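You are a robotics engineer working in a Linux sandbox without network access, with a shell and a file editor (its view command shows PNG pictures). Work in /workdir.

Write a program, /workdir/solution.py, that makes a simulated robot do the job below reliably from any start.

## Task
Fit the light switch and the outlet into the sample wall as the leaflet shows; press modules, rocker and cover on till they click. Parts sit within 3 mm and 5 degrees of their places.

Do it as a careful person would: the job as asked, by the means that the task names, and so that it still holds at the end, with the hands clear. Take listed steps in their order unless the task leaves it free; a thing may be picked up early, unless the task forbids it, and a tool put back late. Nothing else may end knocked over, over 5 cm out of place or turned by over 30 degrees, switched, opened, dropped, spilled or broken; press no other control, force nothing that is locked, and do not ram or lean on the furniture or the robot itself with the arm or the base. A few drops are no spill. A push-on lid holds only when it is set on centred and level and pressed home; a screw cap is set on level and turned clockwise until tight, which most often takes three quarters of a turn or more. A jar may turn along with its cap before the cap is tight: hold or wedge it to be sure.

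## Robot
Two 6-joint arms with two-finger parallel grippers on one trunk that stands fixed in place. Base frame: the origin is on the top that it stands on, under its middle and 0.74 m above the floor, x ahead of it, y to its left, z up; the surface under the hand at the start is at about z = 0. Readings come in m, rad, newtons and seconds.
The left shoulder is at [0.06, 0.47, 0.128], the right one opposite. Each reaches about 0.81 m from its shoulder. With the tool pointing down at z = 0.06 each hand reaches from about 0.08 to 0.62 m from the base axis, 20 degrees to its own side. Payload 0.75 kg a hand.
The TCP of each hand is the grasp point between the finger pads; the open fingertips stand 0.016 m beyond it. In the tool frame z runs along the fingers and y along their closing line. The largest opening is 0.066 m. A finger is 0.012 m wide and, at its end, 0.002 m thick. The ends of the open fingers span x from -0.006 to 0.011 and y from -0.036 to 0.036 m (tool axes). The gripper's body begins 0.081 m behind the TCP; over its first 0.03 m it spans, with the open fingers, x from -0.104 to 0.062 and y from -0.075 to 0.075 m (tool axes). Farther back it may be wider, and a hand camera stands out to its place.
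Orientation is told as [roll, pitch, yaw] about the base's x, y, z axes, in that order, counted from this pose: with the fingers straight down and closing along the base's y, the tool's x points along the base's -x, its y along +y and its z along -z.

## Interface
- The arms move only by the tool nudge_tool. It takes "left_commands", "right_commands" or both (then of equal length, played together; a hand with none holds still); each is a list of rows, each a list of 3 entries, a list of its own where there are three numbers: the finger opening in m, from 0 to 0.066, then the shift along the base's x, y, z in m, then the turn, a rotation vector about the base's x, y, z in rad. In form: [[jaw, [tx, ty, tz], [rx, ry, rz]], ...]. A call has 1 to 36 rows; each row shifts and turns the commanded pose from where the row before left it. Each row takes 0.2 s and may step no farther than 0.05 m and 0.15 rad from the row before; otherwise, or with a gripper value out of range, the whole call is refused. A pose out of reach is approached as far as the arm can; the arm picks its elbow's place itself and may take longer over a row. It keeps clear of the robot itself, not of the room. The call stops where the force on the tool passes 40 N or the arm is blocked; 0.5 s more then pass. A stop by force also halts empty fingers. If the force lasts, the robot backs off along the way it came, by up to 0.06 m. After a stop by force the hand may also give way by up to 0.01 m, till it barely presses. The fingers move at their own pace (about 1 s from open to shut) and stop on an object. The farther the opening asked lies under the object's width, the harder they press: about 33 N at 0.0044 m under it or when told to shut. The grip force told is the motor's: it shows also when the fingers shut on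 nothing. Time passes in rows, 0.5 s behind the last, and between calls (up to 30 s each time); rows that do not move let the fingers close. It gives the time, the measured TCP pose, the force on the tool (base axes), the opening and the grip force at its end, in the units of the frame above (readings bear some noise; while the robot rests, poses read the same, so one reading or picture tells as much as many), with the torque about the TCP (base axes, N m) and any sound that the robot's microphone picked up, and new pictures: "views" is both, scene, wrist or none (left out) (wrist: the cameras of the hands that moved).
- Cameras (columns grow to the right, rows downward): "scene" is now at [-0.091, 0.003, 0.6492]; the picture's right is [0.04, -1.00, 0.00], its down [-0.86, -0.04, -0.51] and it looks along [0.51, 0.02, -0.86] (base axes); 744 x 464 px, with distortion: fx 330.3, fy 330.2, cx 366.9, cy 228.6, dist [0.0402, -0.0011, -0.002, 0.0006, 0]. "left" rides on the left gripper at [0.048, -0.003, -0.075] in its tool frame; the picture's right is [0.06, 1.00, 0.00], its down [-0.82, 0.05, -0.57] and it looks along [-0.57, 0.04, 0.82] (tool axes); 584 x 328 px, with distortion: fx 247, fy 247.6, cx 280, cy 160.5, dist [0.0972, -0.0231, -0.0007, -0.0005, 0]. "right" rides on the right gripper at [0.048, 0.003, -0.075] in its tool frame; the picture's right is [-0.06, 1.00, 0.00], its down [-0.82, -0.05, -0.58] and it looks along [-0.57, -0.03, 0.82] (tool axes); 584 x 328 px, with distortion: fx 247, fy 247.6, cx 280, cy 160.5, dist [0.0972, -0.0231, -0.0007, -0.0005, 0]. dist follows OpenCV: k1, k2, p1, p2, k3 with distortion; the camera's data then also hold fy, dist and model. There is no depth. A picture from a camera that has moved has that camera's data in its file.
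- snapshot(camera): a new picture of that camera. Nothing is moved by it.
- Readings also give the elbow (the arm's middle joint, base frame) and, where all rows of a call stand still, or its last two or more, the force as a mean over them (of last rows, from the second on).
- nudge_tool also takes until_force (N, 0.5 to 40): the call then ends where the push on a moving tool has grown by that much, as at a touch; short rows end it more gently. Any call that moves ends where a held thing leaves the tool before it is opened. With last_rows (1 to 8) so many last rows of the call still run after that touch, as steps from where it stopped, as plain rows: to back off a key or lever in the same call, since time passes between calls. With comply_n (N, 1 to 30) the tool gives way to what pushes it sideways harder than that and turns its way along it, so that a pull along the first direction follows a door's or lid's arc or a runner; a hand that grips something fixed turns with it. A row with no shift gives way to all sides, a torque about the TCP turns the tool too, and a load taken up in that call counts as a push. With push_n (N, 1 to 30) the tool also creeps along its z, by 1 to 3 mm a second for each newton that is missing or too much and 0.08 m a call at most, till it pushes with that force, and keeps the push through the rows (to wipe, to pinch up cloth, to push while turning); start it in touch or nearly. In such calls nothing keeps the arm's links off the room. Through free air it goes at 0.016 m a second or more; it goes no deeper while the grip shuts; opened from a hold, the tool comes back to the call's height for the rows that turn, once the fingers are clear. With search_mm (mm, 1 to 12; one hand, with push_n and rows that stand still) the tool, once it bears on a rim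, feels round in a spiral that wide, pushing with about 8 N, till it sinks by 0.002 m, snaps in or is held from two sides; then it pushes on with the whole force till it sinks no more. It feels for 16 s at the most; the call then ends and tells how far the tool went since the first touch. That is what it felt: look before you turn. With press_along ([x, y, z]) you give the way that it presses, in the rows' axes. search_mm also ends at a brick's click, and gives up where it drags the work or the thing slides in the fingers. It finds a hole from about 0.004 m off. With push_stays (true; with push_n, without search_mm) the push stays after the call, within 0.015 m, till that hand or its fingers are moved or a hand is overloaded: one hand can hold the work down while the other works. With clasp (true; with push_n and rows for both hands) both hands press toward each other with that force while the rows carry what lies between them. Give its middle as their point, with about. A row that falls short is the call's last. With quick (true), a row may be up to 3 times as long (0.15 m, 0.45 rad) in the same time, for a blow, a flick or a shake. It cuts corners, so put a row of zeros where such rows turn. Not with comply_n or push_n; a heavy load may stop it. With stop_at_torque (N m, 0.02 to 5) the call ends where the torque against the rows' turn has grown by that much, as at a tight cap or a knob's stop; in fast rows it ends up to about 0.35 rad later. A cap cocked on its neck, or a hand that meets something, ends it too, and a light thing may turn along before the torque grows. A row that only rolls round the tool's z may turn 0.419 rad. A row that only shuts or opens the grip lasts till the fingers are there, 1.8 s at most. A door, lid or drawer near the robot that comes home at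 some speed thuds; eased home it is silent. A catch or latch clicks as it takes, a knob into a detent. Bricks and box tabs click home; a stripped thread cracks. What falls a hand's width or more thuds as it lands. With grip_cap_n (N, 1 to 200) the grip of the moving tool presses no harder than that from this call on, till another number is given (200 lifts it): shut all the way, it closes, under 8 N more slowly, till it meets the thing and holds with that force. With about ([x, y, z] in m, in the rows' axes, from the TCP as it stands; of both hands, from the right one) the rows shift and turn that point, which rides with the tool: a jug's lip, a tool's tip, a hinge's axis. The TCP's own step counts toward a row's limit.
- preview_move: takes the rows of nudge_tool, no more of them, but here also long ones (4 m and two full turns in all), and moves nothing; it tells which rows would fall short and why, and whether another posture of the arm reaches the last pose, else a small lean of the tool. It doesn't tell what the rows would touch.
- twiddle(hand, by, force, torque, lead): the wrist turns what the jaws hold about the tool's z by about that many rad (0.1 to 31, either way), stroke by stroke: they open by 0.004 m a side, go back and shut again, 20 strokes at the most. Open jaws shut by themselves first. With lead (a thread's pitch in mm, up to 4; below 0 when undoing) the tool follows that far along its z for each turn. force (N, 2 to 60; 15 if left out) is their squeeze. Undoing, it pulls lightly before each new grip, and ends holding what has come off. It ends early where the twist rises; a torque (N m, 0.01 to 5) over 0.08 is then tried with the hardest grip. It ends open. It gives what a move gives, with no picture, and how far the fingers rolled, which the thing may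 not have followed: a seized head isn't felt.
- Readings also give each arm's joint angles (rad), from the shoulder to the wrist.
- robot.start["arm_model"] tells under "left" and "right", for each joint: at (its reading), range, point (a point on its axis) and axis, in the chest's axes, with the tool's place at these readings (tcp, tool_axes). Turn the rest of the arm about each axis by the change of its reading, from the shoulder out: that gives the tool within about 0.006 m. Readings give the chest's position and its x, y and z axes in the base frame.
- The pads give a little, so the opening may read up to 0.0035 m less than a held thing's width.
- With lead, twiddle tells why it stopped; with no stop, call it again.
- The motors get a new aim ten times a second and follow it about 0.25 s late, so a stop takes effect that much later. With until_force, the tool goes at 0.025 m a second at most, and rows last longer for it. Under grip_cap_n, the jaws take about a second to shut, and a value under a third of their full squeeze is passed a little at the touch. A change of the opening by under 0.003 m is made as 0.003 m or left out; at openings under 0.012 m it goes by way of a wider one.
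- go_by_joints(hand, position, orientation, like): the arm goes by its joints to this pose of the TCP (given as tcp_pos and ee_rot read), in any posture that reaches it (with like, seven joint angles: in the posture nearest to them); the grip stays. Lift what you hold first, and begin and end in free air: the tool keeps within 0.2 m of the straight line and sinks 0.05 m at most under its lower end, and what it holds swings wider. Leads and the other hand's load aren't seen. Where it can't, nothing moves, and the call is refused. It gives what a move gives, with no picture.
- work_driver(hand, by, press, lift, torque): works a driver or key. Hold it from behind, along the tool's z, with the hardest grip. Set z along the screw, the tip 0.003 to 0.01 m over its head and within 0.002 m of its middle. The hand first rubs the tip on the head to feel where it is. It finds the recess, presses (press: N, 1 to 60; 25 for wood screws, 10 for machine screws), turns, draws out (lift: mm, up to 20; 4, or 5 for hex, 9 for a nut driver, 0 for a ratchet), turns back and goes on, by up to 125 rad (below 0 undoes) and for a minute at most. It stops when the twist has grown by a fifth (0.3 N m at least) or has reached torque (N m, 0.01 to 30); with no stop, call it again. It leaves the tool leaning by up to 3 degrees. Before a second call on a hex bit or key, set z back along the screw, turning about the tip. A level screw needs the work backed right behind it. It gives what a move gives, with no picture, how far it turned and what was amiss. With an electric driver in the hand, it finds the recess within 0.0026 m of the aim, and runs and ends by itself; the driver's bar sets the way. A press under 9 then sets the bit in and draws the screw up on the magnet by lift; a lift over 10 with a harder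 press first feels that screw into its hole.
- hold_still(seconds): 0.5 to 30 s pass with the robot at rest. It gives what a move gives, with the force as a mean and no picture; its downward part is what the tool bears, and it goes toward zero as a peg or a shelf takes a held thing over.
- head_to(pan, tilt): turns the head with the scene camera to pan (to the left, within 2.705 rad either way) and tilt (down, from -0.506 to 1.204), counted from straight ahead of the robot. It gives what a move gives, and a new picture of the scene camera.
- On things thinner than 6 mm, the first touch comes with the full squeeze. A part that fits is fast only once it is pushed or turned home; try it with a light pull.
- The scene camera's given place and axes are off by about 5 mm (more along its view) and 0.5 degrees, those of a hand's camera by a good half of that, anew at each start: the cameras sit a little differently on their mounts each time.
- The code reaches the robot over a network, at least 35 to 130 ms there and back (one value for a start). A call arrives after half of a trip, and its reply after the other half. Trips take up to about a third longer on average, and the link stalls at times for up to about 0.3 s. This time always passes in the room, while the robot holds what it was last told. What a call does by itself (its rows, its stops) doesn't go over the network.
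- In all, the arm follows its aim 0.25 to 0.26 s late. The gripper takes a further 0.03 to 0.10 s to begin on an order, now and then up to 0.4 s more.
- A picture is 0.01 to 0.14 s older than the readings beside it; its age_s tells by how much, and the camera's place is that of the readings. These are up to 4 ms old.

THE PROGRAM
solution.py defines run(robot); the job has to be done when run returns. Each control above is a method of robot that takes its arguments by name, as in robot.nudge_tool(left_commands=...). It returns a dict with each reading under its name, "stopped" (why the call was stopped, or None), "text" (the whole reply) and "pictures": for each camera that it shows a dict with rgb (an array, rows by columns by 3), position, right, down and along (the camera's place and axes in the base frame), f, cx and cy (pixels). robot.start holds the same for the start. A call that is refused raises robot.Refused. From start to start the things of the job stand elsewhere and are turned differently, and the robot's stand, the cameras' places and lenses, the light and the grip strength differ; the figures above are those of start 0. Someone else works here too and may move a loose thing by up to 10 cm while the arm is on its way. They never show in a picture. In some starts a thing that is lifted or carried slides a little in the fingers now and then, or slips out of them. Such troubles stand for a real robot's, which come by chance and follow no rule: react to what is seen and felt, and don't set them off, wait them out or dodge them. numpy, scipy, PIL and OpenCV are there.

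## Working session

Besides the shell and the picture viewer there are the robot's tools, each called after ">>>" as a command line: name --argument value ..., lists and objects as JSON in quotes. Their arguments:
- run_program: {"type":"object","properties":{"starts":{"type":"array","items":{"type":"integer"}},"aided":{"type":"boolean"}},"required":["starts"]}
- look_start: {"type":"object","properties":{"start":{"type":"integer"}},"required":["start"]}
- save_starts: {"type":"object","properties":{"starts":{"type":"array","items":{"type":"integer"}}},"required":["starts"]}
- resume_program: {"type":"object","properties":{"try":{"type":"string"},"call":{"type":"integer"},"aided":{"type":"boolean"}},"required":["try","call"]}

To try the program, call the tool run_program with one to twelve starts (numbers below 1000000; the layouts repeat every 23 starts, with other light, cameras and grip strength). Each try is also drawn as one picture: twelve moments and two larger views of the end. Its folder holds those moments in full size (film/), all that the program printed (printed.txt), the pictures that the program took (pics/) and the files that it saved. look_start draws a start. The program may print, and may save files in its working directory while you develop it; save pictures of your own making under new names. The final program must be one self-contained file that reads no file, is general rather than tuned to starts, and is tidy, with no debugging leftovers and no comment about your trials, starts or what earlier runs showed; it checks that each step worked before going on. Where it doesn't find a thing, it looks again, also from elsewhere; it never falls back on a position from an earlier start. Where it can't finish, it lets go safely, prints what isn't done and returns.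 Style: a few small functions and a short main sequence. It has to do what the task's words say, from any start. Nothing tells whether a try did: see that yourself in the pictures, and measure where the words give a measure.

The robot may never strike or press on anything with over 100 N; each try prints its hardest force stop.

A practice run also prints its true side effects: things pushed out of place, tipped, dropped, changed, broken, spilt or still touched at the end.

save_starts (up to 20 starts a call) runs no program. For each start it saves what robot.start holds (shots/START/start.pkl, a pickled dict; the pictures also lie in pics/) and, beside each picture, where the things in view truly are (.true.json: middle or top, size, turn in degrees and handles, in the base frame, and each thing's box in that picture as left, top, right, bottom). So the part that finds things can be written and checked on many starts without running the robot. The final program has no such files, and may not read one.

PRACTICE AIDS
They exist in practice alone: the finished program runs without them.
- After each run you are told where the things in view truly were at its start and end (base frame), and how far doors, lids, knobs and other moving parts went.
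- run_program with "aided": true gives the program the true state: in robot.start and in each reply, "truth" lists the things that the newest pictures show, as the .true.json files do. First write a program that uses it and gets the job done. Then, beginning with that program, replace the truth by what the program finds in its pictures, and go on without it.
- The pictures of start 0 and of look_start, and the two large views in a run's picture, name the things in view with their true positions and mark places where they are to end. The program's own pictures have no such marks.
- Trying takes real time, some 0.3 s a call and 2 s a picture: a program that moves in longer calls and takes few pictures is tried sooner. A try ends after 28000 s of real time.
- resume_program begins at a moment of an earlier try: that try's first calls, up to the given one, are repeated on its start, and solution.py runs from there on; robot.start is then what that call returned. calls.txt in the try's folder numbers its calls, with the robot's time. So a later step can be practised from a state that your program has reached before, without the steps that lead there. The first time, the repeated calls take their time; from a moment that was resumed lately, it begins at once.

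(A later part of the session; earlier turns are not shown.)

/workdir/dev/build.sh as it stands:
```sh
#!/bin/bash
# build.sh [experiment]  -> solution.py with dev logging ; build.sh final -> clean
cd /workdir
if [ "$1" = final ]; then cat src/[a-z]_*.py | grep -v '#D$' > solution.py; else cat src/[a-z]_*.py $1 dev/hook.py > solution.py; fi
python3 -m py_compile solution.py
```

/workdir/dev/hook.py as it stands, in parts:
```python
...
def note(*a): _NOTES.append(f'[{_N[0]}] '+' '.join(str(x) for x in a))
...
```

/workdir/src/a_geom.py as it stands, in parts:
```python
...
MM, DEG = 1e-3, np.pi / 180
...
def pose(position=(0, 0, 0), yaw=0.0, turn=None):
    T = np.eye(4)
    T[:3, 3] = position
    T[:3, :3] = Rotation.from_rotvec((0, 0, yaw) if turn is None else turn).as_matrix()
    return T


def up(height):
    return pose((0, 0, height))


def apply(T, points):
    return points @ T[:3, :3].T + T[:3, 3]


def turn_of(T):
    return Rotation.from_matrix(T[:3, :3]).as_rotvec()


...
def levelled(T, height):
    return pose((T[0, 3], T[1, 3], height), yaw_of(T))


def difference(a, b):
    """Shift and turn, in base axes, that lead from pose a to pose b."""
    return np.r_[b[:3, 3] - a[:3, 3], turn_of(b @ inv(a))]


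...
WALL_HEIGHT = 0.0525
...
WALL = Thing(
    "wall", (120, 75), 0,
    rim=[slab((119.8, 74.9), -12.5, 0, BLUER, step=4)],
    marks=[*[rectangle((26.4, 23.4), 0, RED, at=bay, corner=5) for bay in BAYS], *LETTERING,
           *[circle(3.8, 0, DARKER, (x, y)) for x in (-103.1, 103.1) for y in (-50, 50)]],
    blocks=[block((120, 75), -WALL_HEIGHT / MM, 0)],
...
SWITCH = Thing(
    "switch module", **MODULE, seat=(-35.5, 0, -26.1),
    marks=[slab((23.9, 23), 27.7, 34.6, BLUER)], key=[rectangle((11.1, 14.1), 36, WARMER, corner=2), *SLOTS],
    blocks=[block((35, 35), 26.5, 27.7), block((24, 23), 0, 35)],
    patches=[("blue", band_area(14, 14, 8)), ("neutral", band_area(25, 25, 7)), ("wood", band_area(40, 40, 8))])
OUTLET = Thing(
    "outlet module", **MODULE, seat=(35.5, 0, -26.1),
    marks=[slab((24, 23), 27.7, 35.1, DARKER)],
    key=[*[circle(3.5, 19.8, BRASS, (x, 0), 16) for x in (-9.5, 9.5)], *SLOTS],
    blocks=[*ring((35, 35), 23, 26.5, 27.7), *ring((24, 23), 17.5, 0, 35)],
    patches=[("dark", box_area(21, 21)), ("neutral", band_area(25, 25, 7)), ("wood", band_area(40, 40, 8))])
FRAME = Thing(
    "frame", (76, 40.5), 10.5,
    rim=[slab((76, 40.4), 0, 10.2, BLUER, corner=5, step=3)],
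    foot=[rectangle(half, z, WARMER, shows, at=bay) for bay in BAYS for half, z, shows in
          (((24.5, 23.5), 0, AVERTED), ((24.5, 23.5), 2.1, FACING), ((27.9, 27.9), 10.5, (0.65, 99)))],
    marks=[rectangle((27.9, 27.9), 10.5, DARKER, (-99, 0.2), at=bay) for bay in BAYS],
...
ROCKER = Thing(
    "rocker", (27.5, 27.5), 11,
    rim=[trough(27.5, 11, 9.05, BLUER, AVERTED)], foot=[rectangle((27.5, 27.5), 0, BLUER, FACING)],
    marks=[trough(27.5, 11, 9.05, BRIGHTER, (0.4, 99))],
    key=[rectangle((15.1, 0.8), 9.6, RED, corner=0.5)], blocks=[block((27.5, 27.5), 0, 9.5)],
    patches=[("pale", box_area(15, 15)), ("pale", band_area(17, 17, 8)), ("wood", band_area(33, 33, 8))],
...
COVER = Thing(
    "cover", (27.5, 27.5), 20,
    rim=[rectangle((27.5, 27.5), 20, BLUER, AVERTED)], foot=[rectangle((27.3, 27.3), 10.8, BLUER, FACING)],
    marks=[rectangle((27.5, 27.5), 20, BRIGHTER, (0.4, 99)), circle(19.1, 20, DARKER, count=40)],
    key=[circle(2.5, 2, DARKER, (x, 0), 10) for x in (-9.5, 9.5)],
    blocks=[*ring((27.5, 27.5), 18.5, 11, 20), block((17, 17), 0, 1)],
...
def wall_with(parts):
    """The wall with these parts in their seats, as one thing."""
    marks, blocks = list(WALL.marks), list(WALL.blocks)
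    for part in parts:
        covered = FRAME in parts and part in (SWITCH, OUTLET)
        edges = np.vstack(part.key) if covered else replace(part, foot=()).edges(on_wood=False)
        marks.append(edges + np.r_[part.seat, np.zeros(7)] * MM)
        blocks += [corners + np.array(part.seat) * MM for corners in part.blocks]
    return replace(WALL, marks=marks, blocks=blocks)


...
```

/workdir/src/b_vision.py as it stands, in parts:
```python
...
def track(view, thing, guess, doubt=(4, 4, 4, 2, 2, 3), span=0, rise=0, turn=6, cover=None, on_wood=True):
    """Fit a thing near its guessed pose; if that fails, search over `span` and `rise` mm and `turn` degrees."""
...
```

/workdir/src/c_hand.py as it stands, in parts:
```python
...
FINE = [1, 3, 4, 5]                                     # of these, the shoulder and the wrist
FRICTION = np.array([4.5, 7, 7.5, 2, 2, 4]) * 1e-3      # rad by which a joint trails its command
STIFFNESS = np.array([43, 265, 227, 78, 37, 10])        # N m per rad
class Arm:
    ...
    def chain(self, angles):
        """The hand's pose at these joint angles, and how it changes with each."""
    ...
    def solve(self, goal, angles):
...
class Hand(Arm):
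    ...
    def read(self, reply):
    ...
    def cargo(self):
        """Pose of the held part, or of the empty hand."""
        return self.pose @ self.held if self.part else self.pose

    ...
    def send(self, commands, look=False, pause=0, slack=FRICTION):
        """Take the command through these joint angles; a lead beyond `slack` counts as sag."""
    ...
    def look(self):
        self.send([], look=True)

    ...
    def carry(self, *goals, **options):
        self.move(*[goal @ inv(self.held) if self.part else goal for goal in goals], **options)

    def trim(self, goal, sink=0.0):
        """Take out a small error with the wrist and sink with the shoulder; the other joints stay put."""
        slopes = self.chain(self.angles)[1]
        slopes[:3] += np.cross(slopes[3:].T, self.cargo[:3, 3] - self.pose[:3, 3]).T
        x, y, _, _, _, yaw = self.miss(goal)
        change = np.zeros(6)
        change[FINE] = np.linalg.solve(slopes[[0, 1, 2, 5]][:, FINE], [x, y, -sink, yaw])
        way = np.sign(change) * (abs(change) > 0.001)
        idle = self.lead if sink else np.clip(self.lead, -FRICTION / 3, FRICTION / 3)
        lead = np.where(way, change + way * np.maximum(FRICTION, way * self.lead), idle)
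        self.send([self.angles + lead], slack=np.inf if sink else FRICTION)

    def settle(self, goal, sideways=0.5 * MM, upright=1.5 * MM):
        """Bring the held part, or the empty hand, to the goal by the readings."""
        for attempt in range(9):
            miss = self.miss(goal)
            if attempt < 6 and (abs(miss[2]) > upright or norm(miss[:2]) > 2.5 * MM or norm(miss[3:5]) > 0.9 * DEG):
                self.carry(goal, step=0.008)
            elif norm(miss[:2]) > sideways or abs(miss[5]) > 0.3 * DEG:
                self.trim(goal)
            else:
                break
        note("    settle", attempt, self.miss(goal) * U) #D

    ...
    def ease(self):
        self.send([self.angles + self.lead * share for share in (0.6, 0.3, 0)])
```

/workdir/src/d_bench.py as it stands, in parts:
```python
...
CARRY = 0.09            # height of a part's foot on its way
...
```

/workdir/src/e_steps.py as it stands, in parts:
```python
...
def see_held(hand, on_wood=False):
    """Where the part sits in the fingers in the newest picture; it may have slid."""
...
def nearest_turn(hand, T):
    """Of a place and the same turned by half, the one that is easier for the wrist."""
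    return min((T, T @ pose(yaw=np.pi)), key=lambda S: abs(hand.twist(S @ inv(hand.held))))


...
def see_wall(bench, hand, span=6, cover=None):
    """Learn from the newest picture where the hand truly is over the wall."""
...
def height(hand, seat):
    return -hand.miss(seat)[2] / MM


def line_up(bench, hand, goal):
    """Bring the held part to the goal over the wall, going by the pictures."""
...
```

View /workdir/dev/a.png

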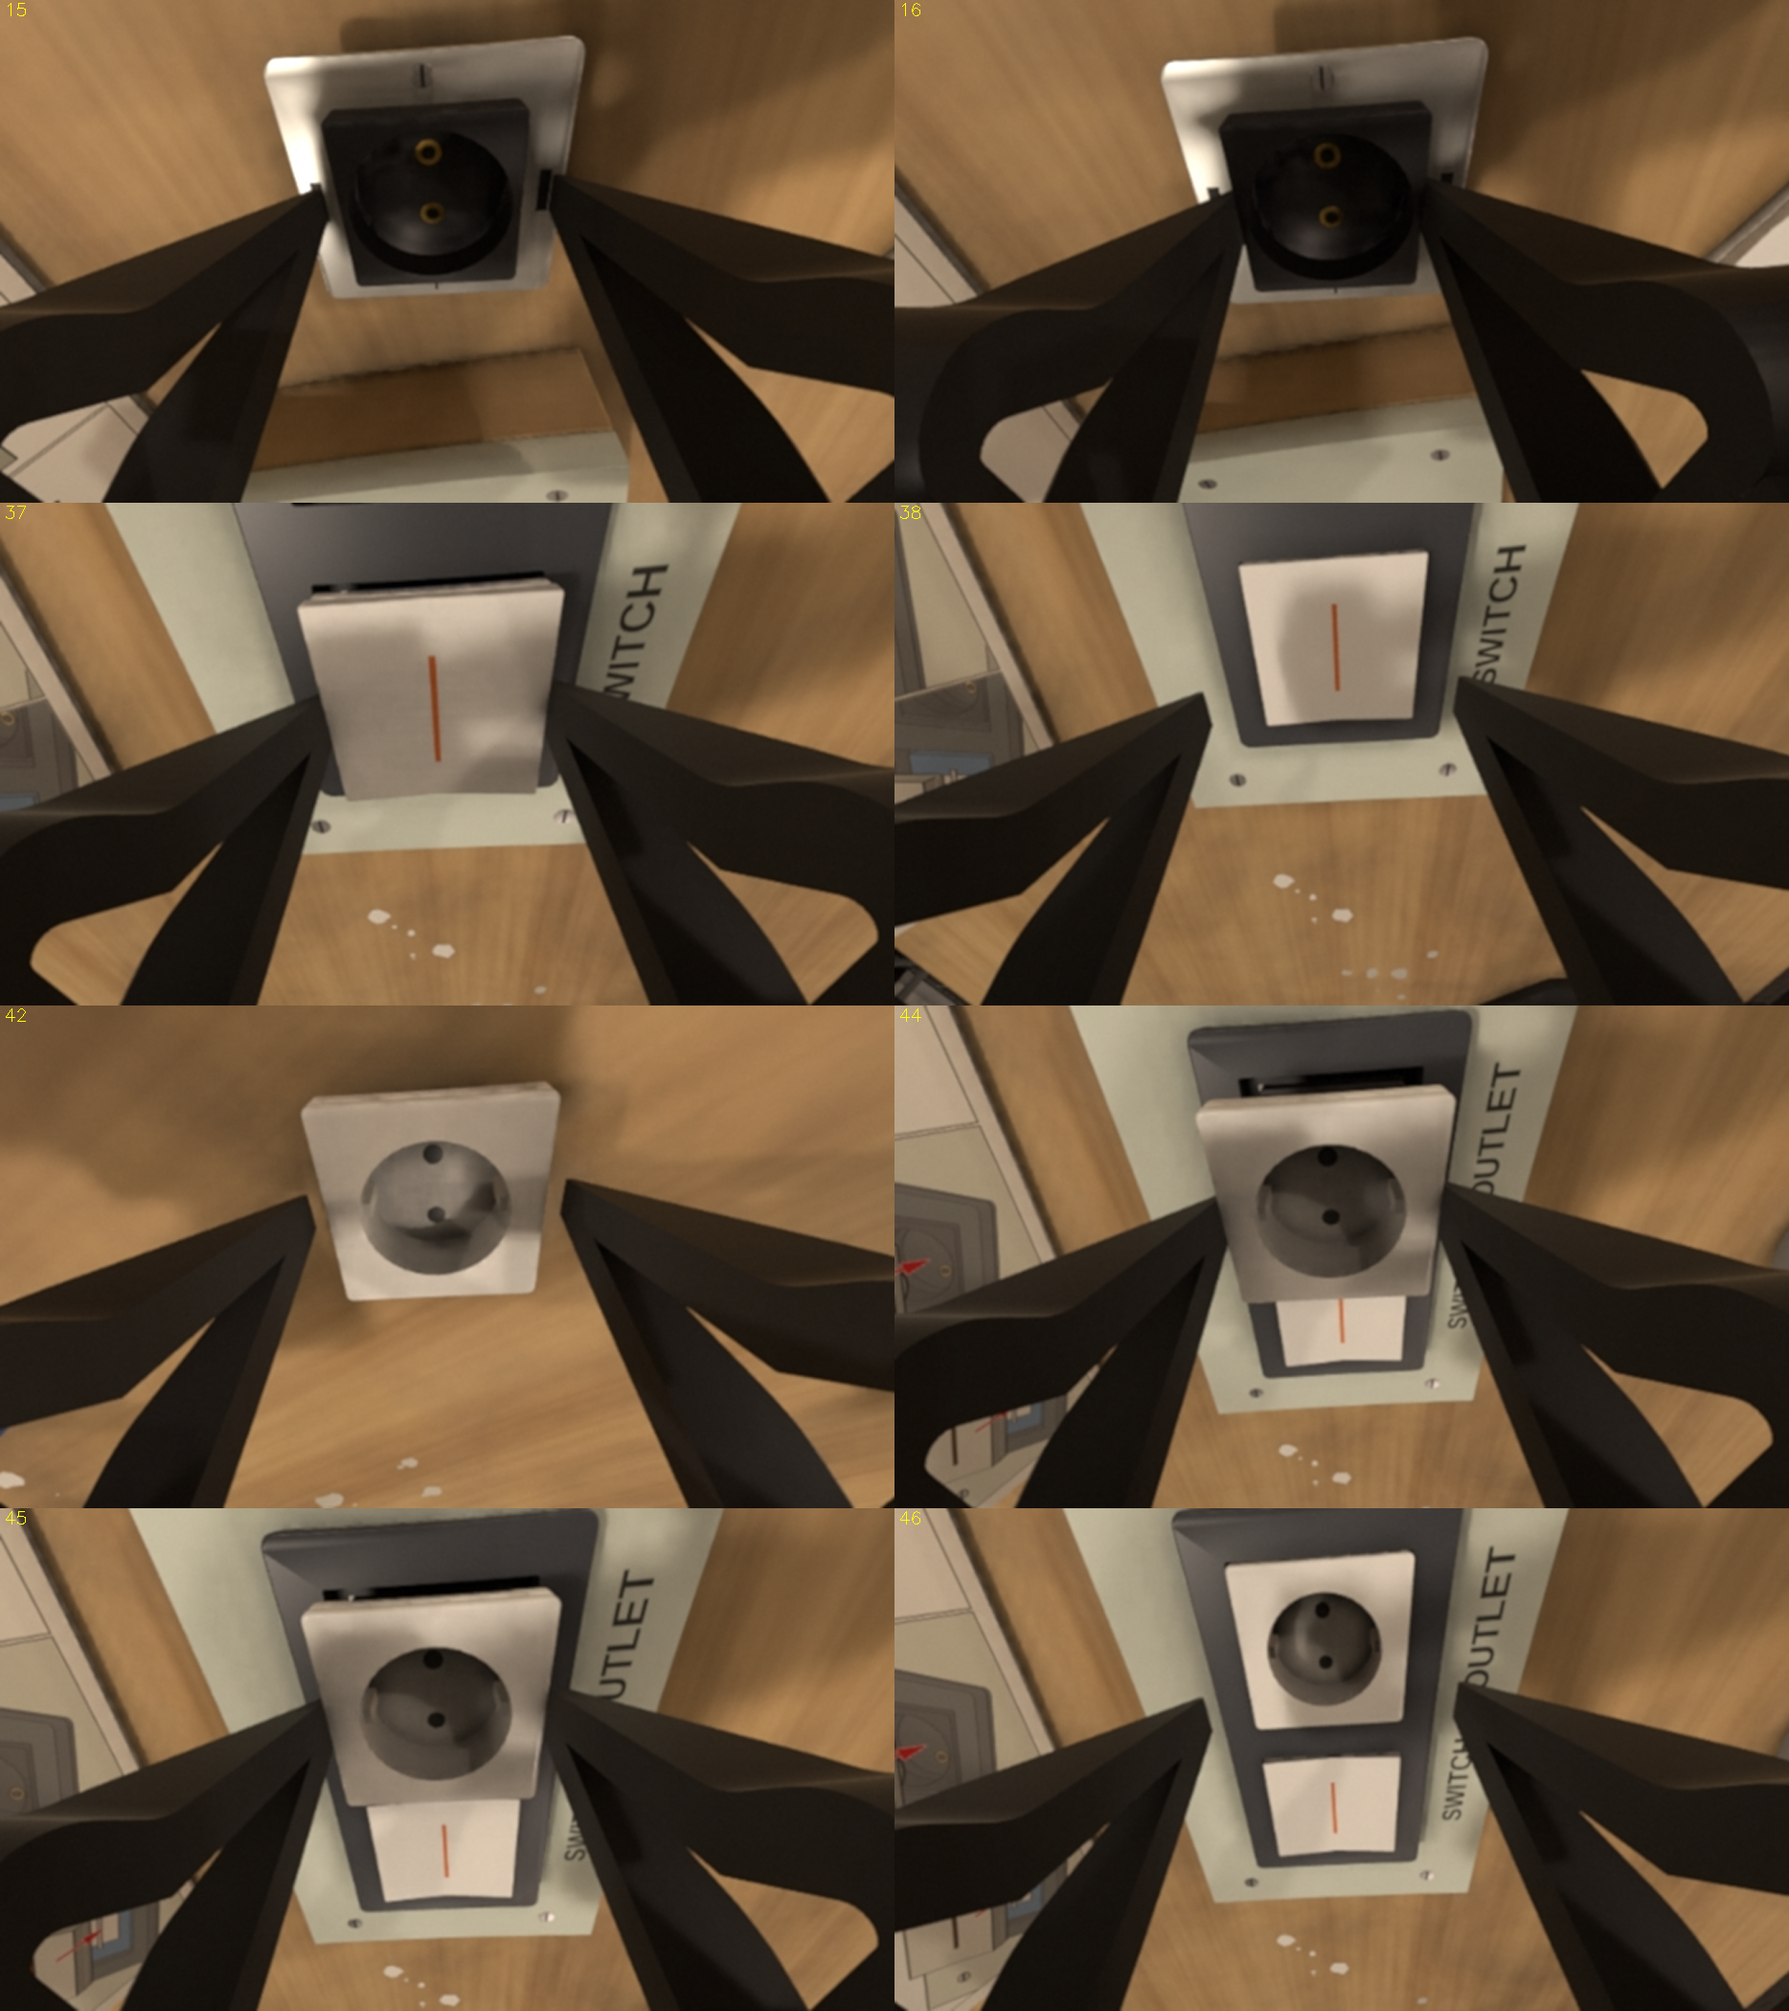

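```bash
cd /workdir && cp -r src /tmp/src_018 && python3 - <<'EOF'
import re
s=open('src/c_hand.py').read()
a=s.index('    def trim(self'); b=s.index('    def settle(self')
s=s[:a]+'''    def trim(self, goal, sink=0.0, sway=((0, 0),)):
        """Aim the wrist at the goal, or at places round it in turn, and sink with the shoulder.

        The other joints stay put, since they move in jerks.
        """
        slopes = self.chain(self.angles)[1]
        slopes[:3] += np.cross(slopes[3:].T, self.cargo[:3, 3] - self.pose[:3, 3]).T
        miss, leads = self.miss(goal), []
        for aside in sway:
            x, y, _ = miss[:3] + goal[:3, :2] @ aside
            lead = np.clip(self.lead, -FRICTION / 3, FRICTION / 3)
            lead[FINE] = np.linalg.solve(slopes[[0, 1, 2, 5]][:, FINE], [x, y, -sink, miss[5]])
            way = np.sign(lead[SHOULDER])
            lead[SHOULDER] += way * max(FRICTION[SHOULDER], way * self.lead[SHOULDER]) if sink else 0
            lead[ROLL] += np.clip(2 * lead[ROLL], -FRICTION[ROLL], FRICTION[ROLL])
            leads.append(lead)
        self.send([self.angles + lead for lead in leads], slack=np.inf)

'''+s[b:]
s=s.replace("FRICTION = np.array([4.5, 7, 7.5, 2, 2, 4])","SHOULDER, ROLL = 1, 5\nFRICTION = np.array([4.5, 7, 7.5, 1, 1, 3])")
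open('src/c_hand.py','w').write(s)
EOF
cat > dev/exp7.py <<'EOF'

CORNER={FRAME:(59.5,23,0),ROCKER:(27.5,27.5,0),COVER:(27.5,27.5,11)}
RIM={FRAME:8.85,ROCKER:12.3,COVER:12.3}
SWAY=np.array([(1,1),(1,1),(-1,1),(1,1),(1,-1),(1,1),(0,0)])
def tilted(bench,hand,seat,lean,err,off=1.6,p=2.5):
    part=hand.part
    way=np.array([1,1]); corner=np.array(CORNER[part])*MM
    push=way*(-1 if part is FRAME else 1)
    rim=WALL_HEIGHT+RIM[part]*MM
    def leaning(shift,dip):
        return seat@pose((corner[0]+(shift*push[0]+err[0])*MM,corner[1]+(shift*push[1]+err[1])*MM,rim-dip*MM-seat[2,3]),turn=np.array([-lean[0],lean[1],0])*DEG)@pose(-corner)
    def dip(point=corner): return (rim-apply(hand.cargo,point)[2])/MM
    mid=corner*(0,0,1)
    def state(tag): note('     ',tag,(inv(seat)@hand.cargo)[:2,3]*1e3,turn_of(inv(seat)@hand.cargo)/DEG,round(dip(),1),round(dip(mid),1),hand.reply[hand.side+'_force'],round(hand.lead[1]*1e3,1))
    if part is COVER:
        line_up(bench,hand,leaning(0.5,-11))
        hand.carry(leaning(0,-6),leaning(-off,-3),step=0.004)
    else:
        line_up(bench,hand,leaning(-off,-4))
    state('start')
    first=min(48*lean[1],46*lean[0])*DEG*0.5
    stalls=0
    while dip()<first and stalls<4:
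        b=dip(); hand.trim(leaning(-off,0),sink=1.5*MM); stalls=stalls+1 if dip()-b<0.4 else 0
        state('dip')
    stalls=0
    while dip(mid)<(2.2 if part is not FRAME else 2.0) and stalls<5:
        b=dip(); hand.trim(leaning(0,0),sink=1.5*MM,sway=SWAY*push*p*MM); stalls=stalls+1 if dip()-b<0.4 else 0
        state('sway')
    hand.ease(); d0=dip(mid)
    hand.look(); h=hand.held
    fit=track(hand.view,replace(part,foot=()),hand.cargo,(1.5,1.5,2,2,2,1.5),4,8,2,on_wood=False); hand.held=inv(hand.pose)@fit.pose
    note('TRIAL',part.name,lean,err,'mid dip',round(d0,1),round(dip(mid),1),round(fit.share,2),difference(h,hand.held)*U,(inv(seat)@hand.cargo)[:2,3]*1e3)
    return dip(mid)>1.3

def lift(hand,seat):
    for _ in range(10):
        if height(hand,seat)>hand.part.entry+5: break
        hand.trim(seat,sink=-4*MM)
    hand.ease()

_insert=insert
def insert(bench, hand):
    part=hand.part
    if part in (SWITCH,OUTLET): return _insert(bench,hand)
    seat = nearest_turn(hand, bench.seat(part))
    hand.carry(levelled(hand.cargo, CARRY)); hand.error = hand.wall_error
    hand.carry(levelled(seat, CARRY), look=True); see_held(hand); see_wall(bench, hand, span=12)
    hand.carry(up((part.entry + 9) * MM) @ seat, step=0.006)
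    leans={FRAME:[(4,1.5),(2,1)],ROCKER:[(3.5,3.5),(2,2)],COVER:[(2,2),(1,1)]}[part]
    for lean in leans:
        for err in ((1,1),(-1,1),(-1,-1),(1,-1)):
            tilted(bench,hand,seat,lean,np.array(err)*0.7)
            lift(hand,seat)
    for k in range(4):
        if tilted(bench,hand,seat,leans[0],(0,0)): return seat
        lift(hand,seat)
    raise SystemExit
EOF
python3 - <<'EOF'
s=open('/workdir/src/a_geom.py').read()
s=s.replace("    marks, blocks = list(WALL.marks), list(WALL.blocks)\n","    marks, blocks = list(WALL.marks), []\n")
open('/workdir/src/a_geom.py','w').write(s)
EOF
dev/build.sh dev/exp7.py
```

```text
(no output)
```

>>> run_program --starts '[1,5]'

```text
start 1: the program ran to its end; ended at 1021 s after 876 calls; force stops 1, the hardest at 40 N; side effects: none; picture: runs/019_start1/film.png
truly, at the start (base frame, m): double frame middle [0.043, 0.188, 0.005], turned -143.0 degrees; switch module middle [0.338, 0.203, 0.018], turned -140.0 degrees; outlet module middle [0.3, -0.301, 0.018], turned 10.0 degrees; switch rocker middle [0.192, -0.261, 0.005], turned 109.0 degrees; outlet cover middle [0.407, -0.367, 0.01], turned -48.0 degrees; switch and outlet leaflet middle [0.565, -0.036, 0.133], turned -91.0 degrees
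truly, at the end (base frame, m): double frame middle [0.3, -0.05, 0.059], turned -90.0 degrees; outlet module middle [0.3, -0.086, 0.044], turned 90.0 degrees; switch rocker middle [0.3, -0.015, 0.064], turned 90.0 degrees; outlet cover middle [0.312, -0.114, 0.075], turned 76.0 degrees; new cartridge middle [0.25, -0.64, 0.032], turned -90.0 degrees
TROUBLE the fingers missed the frame
TROUBLE stopped in row 2 (left hand): the force on the tool passed its limit at 40 N (the readings are from after the stop); the commanded pose is now the measured one
TROUBLE stopped in row 25 (right hand): the held thing left the tool; the commanded pose is now the measured one
TROUBLE the cover is not in sight
TROUBLE the cover is not in sight
TROUBLE the cover is not in sight
['switch module', 'outlet module', 'frame', 'rocker']

start 5: the program ran to its end; ended at 1181 s after 977 calls; force stops 1, the hardest at 40 N; side effects: sw rocker is still touched; picture: runs/019_start5/film.png
truly, at the start (base frame, m): double frame middle [0.287, 0.42, 0.005], turned -1.0 degrees; switch module middle [0.167, 0.042, 0.018], turned 84.0 degrees; outlet module middle [0.39, -0.223, 0.018], turned -123.0 degrees; switch rocker middle [0.101, -0.135, 0.005], turned -98.0 degrees; outlet cover middle [0.266, -0.222, 0.01], turned 87.0 degrees; switch and outlet leaflet middle [0.532, 0.136, 0.133], turned -101.0 degrees; new cartridge middle [0.25, -0.49, 0.032], turned -90.0 degrees
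truly, at the end (base frame, m): double frame middle [0.3, 0.1, 0.059], turned -90.0 degrees; switch module middle [0.3, 0.135, 0.044], turned 90.0 degrees; outlet module middle [0.3, 0.064, 0.044], turned -90.0 degrees; switch rocker middle [0.312, 0.135, 0.075], turned -94.0 degrees; outlet cover middle [0.266, -0.222, 0.01], turned 87.0 degrees; switch and outlet leaflet middle [0.532, 0.136, 0.133], turned -101.0 degrees; new cartridge middle [0.25, -0.49, 0.032], turned -90.0 degrees; mixer tap leaflet middle [0.559, -0.7, 0.133], turned -90.0 degrees
TROUBLE stopped in row 1 (left hand): the force on the tool passed its limit at 40 N (the readings are from after the stop); the commanded pose is now the measured one
```

```bash
cd /workdir && grep -n "TRIAL\|TROUBLE\|check\|FITTED\|!!\|DROP" runs/019_start1/notes.txt | cut -c1-190; grep -n "TRIAL\|TROUBLE\|check\|FITTED\|!!\|DROP" runs/019_start5/notes.txt | cut -c1-190
```

```text
38:[12]   !! left snap None 81.9
41:[13]   check switch module 0.84 [-0.2  -0.01 -0.05 -0.4   0.3   0.11] [0.09 0.08 0.21 0.38 0.29 0.16]
42:[13] FITTED switch module True
72:[19]   !! right snap None 138.6
75:[20]   check outlet module 0.89 [ 0.15 -0.42  0.09 -0.63  0.04 -0.5 ] [0.09 0.09 0.22 0.39 0.37 0.17]
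76:[20] FITTED outlet module True
84:[23] TROUBLE the fingers missed the frame
96:[28]   !! left None stopped in row 2 (left hand): the force on the tool passed its limit at 40 N (the readings are from after the stop); the commanded pose is now the measured one 190.2
97:[28] TROUBLE stopped in row 2 (left hand): the force on the tool passed its limit at 40 N (the readings are from after the stop); the commanded pose is now the measured one
133:[38] TRIAL frame (4, 1.5) [0.7 0.7] mid dip 2.9 2.7 0.99 [-0.14  0.26  0.2   1.88  0.81 -0.1 ] [0.04 0.16]
160:[41] TRIAL frame (4, 1.5) [-0.7  0.7] mid dip 6.9 0.8 0.54 [-0.43 -0.17  6.06 -0.58  0.4  -0.79] [0.64 1.79]
198:[45] TRIAL frame (4, 1.5) [-0.7 -0.7] mid dip 4.3 4.3 0.32 [ 0.21 -0.62 -0.12 -0.7  -0.04 -0.08] [-0.48 -2.39]
221:[49] TRIAL frame (4, 1.5) [ 0.7 -0.7] mid dip 2.1 2.1 0.92 [ 0.07  0.29  0.06  0.77  3.95 -0.18] [ 0.68 -1.66]
245:[53] TRIAL frame (2, 1) [0.7 0.7] mid dip 2.4 2.3 1.0 [ 0.14  0.02 -0.05  0.01  0.22 -0.03] [-0.32 -0.71]
259:[55] TRIAL frame (2, 1) [-0.7  0.7] mid dip 2.7 2.6 0.98 [ 0.25  0.12 -0.08  0.54 -0.42 -0.17] [-0.28  0.01]
272:[57] TRIAL frame (2, 1) [-0.7 -0.7] mid dip 3.1 3.1 0.99 [ 0.19  0.04 -0.1   0.05  0.23 -0.05] [ 0.   -0.23]
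288:[60] TRIAL frame (2, 1) [ 0.7 -0.7] mid dip 1.9 2.0 0.97 [ 0.15  0.04 -0.08  0.08  0.43 -0.1 ] [ 0.69 -0.33]
313:[63] TRIAL frame (4, 1.5) (0, 0) mid dip 2.1 2.2 1.0 [-0.14  0.26 -0.2   2.09  2.32 -0.84] [-0.03 -0.36]
315:[64]   check frame 0.95 [ 0.02  0.24  0.34  0.01 -0.32 -0.16] [0.06 0.05 0.09 0.2  0.12 0.06]
316:[64] FITTED frame True
357:[74] TRIAL rocker (3.5, 3.5) [0.7 0.7] mid dip -2.0 -2.2 0.95 [ 0.21  0.02  0.04  0.14 -1.56 -0.  ] [1.77 0.68]
373:[77] TRIAL rocker (3.5, 3.5) [-0.7  0.7] mid dip 2.5 2.5 1.0 [-0.03 -0.01  0.   -0.11  0.38 -0.09] [0.13 0.13]
387:[79] TRIAL rocker (3.5, 3.5) [-0.7 -0.7] mid dip 2.2 2.1 1.0 [ 0.04  0.02 -0.03  0.09 -0.16 -0.05] [ 0.06 -0.35]
410:[82] TRIAL rocker (3.5, 3.5) [ 0.7 -0.7] mid dip 2.0 2.2 1.0 [ 0.    0.    0.    0.02 -0.06 -0.03] [ 0.49 -0.21]
420:[84] TRIAL rocker (2, 2) [0.7 0.7] mid dip 2.2 2.2 1.0 [ 0.01  0.01  0.02  0.05 -0.13 -0.05] [ 0.89 -0.86]
439:[86] TRIAL rocker (2, 2) [-0.7  0.7] mid dip 2.4 2.3 1.0 [ 0.01 -0.02  0.   -0.08  0.03 -0.07] [ 0.51 -0.01]
458:[88] TRIAL rocker (2, 2) [-0.7 -0.7] mid dip 0.9 0.7 1.0 [ 0.22 -0.03  0.17 -0.22 -1.41 -0.16] [ 0.88 -3.01]
474:[90] TRIAL rocker (2, 2) [ 0.7 -0.7] mid dip 2.1 2.1 1.0 [ 0.15 -0.03 -0.07 -0.33 -0.6  -0.05] [ 0.86 -0.43]
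488:[92] TRIAL rocker (3.5, 3.5) (0, 0) mid dip 0.8 0.7 1.0 [ 0.26 -0.04  0.1  -0.39 -1.55 -0.11] [ 0.27 -1.87]
505:[94] TRIAL rocker (3.5, 3.5) (0, 0) mid dip 1.2 1.3 1.0 [ 0.12 -0.01 -0.06 -0.05  0.12 -0.05] [0.49 0.48]
507:[95]   check rocker 1.0 [ 0.18 -0.26  2.08  0.25  0.25  0.21] [0.24 0.07 0.24 0.63 0.67 0.21]
508:[95] FITTED rocker True
517:[99]   !! right None stopped in row 25 (right hand): the held thing left the tool; the commanded pose is now the measured one 925.6
518:[100] TROUBLE stopped in row 25 (right hand): the held thing left the tool; the commanded pose is now the measured one
519:[100] DROPPED cover [308.51 -87.13  92.33]
529:[110] TROUBLE the cover is not in sight
539:[119] TROUBLE the cover is not in sight
549:[128] TROUBLE the cover is not in sight
35:[11]   !! left snap None 74.9
38:[12]   check switch module 0.82 [-0.08 -0.09  0.05 -0.47  0.16  0.68] [0.09 0.09 0.21 0.43 0.32 0.17]
39:[12] FITTED switch module True
78:[23]   !! left snap None 173.1
81:[24]   check outlet module 0.91 [0.11 0.28 0.18 0.85 0.03 0.45] [0.07 0.09 0.19 0.39 0.34 0.16]
82:[24] FITTED outlet module True
113:[32] TRIAL frame (4, 1.5) [0.7 0.7] mid dip -1.9 -2.3 1.0 [ 0.04 -0.05 -0.06 -0.83 -0.39 -0.11] [0.5  0.54]
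131:[34] TRIAL frame (4, 1.5) [-0.7  0.7] mid dip 3.1 3.0 1.0 [ 0.15 -0.12 -0.04 -0.74 -1.19 -0.  ] [-0.47 -0.05]
152:[36] TRIAL frame (4, 1.5) [-0.7 -0.7] mid dip 1.9 2.0 1.0 [ 0.31 -0.2  -0.02 -1.88 -2.2  -0.21] [0.27 0.24]
176:[38] TRIAL frame (4, 1.5) [ 0.7 -0.7] mid dip -2.4 -2.4 1.0 [ 0.3  -0.17  0.   -1.58 -2.34 -0.21] [0.44 0.75]
200:[41] TRIAL frame (2, 1) [0.7 0.7] mid dip 3.7 3.7 0.98 [ 0.42  0.1   0.08  0.67 -3.11  0.18] [-0.43 -0.55]
216:[43] TRIAL frame (2, 1) [-0.7  0.7] mid dip 2.1 2.0 1.0 [ 0.01 -0.04 -0.07 -0.46  0.02 -0.04] [-0.19 -0.45]
239:[45] TRIAL frame (2, 1) [-0.7 -0.7] mid dip -0.1 -0.1 0.97 [ 0.19  0.05 -0.03  0.22 -0.98 -0.03] [-0.61 -0.65]
262:[47] TRIAL frame (2, 1) [ 0.7 -0.7] mid dip -0.5 -0.5 0.97 [ 0.09  0.01 -0.1   0.23 -0.66 -0.11] [-0.19 -0.49]
281:[49] TRIAL frame (4, 1.5) (0, 0) mid dip 2.2 2.3 0.99 [-0.2  -0.15 -0.11 -1.48  1.81 -0.1 ] [ 0.64 -1.38]
283:[50]   check frame 1.0 [-0.05 -0.37  5.02 -0.04  7.06  0.27] [0.07 0.26 0.12 0.39 0.13 0.15]
284:[50] FITTED frame True
324:[63] TRIAL rocker (3.5, 3.5) [0.7 0.7] mid dip 2.4 -4.3 0.79 [-4.17  2.36  7.08 -0.06 -0.69 -1.04] [3.12 5.11]
325:[63]   !! left None stopped in row 1 (left hand): the force on the tool passed its limit at 40 N (the readings are from after the stop); the commanded pose is now the measured one 652.2
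326:[63] TROUBLE stopped in row 1 (left hand): the force on the tool passed its limit at 40 N (the readings are from after the stop); the commanded pose is now the measured one
364:[72] TRIAL rocker (3.5, 3.5) [0.7 0.7] mid dip 2.1 1.7 1.0 [-0.04 -0.01  0.25  0.01 -0.62  0.06] [1.35 0.72]
388:[75] TRIAL rocker (3.5, 3.5) [-0.7  0.7] mid dip 1.6 1.4 1.0 [-0.06 -0.02  0.25  0.   -0.47  0.  ] [0.46 0.88]
411:[77] TRIAL rocker (3.5, 3.5) [-0.7 -0.7] mid dip 0.8 0.3 1.0 [-0.32 -0.07  0.59 -0.24  2.51  0.08] [-1.11 -0.81]
433:[79] TRIAL rocker (3.5, 3.5) [ 0.7 -0.7] mid dip 1.2 1.0 0.96 [-0.06 -0.03  0.24 -0.03 -0.43 -0.04] [-0.01  0.04]
461:[82] TRIAL rocker (2, 2) [0.7 0.7] mid dip -0.5 -0.9 0.93 [-0.02 -0.02  0.21 -0.41 -0.86 -0.02] [0.93 0.82]
478:[84] TRIAL rocker (2, 2) [-0.7  0.7] mid dip 1.6 1.5 1.0 [ 0.14  0.01 -0.    0.25 -0.48  0.03] [0.7  0.65]
498:[86] TRIAL rocker (2, 2) [-0.7 -0.7] mid dip 0.6 -2.6 0.82 [-1.67 -1.09  3.36 -1.96 -0.73 -0.18] [-1.75  1.7 ]
524:[89] TRIAL rocker (2, 2) [ 0.7 -0.7] mid dip 1.8 1.5 0.93 [ 0.25  0.05  0.28  0.28 -3.35 -0.03] [ 0.51 -0.56]
552:[93] TRIAL rocker (3.5, 3.5) (0, 0) mid dip 0.4 0.4 0.9 [ 0.07 -0.02 -0.02  0.32 -0.14 -0.02] [-0.63 -0.33]
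568:[95] TRIAL rocker (3.5, 3.5) (0, 0) mid dip 0.7 0.3 1.0 [-0.03 -0.05  0.26 -0.14 -0.63 -0.09] [0.23 0.47]
588:[97] TRIAL rocker (3.5, 3.5) (0, 0) mid dip 1.2 1.1 1.0 [ 0.15 -0.04  0.04 -0.09 -0.65 -0.06] [ 0.97 -0.09]
612:[100] TRIAL rocker (3.5, 3.5) (0, 0) mid dip 0.8 -14.8 0.83 [ 2.98 -3.78  9.28  2.04  1.03 -2.91] [-4.49 -4.88]
```

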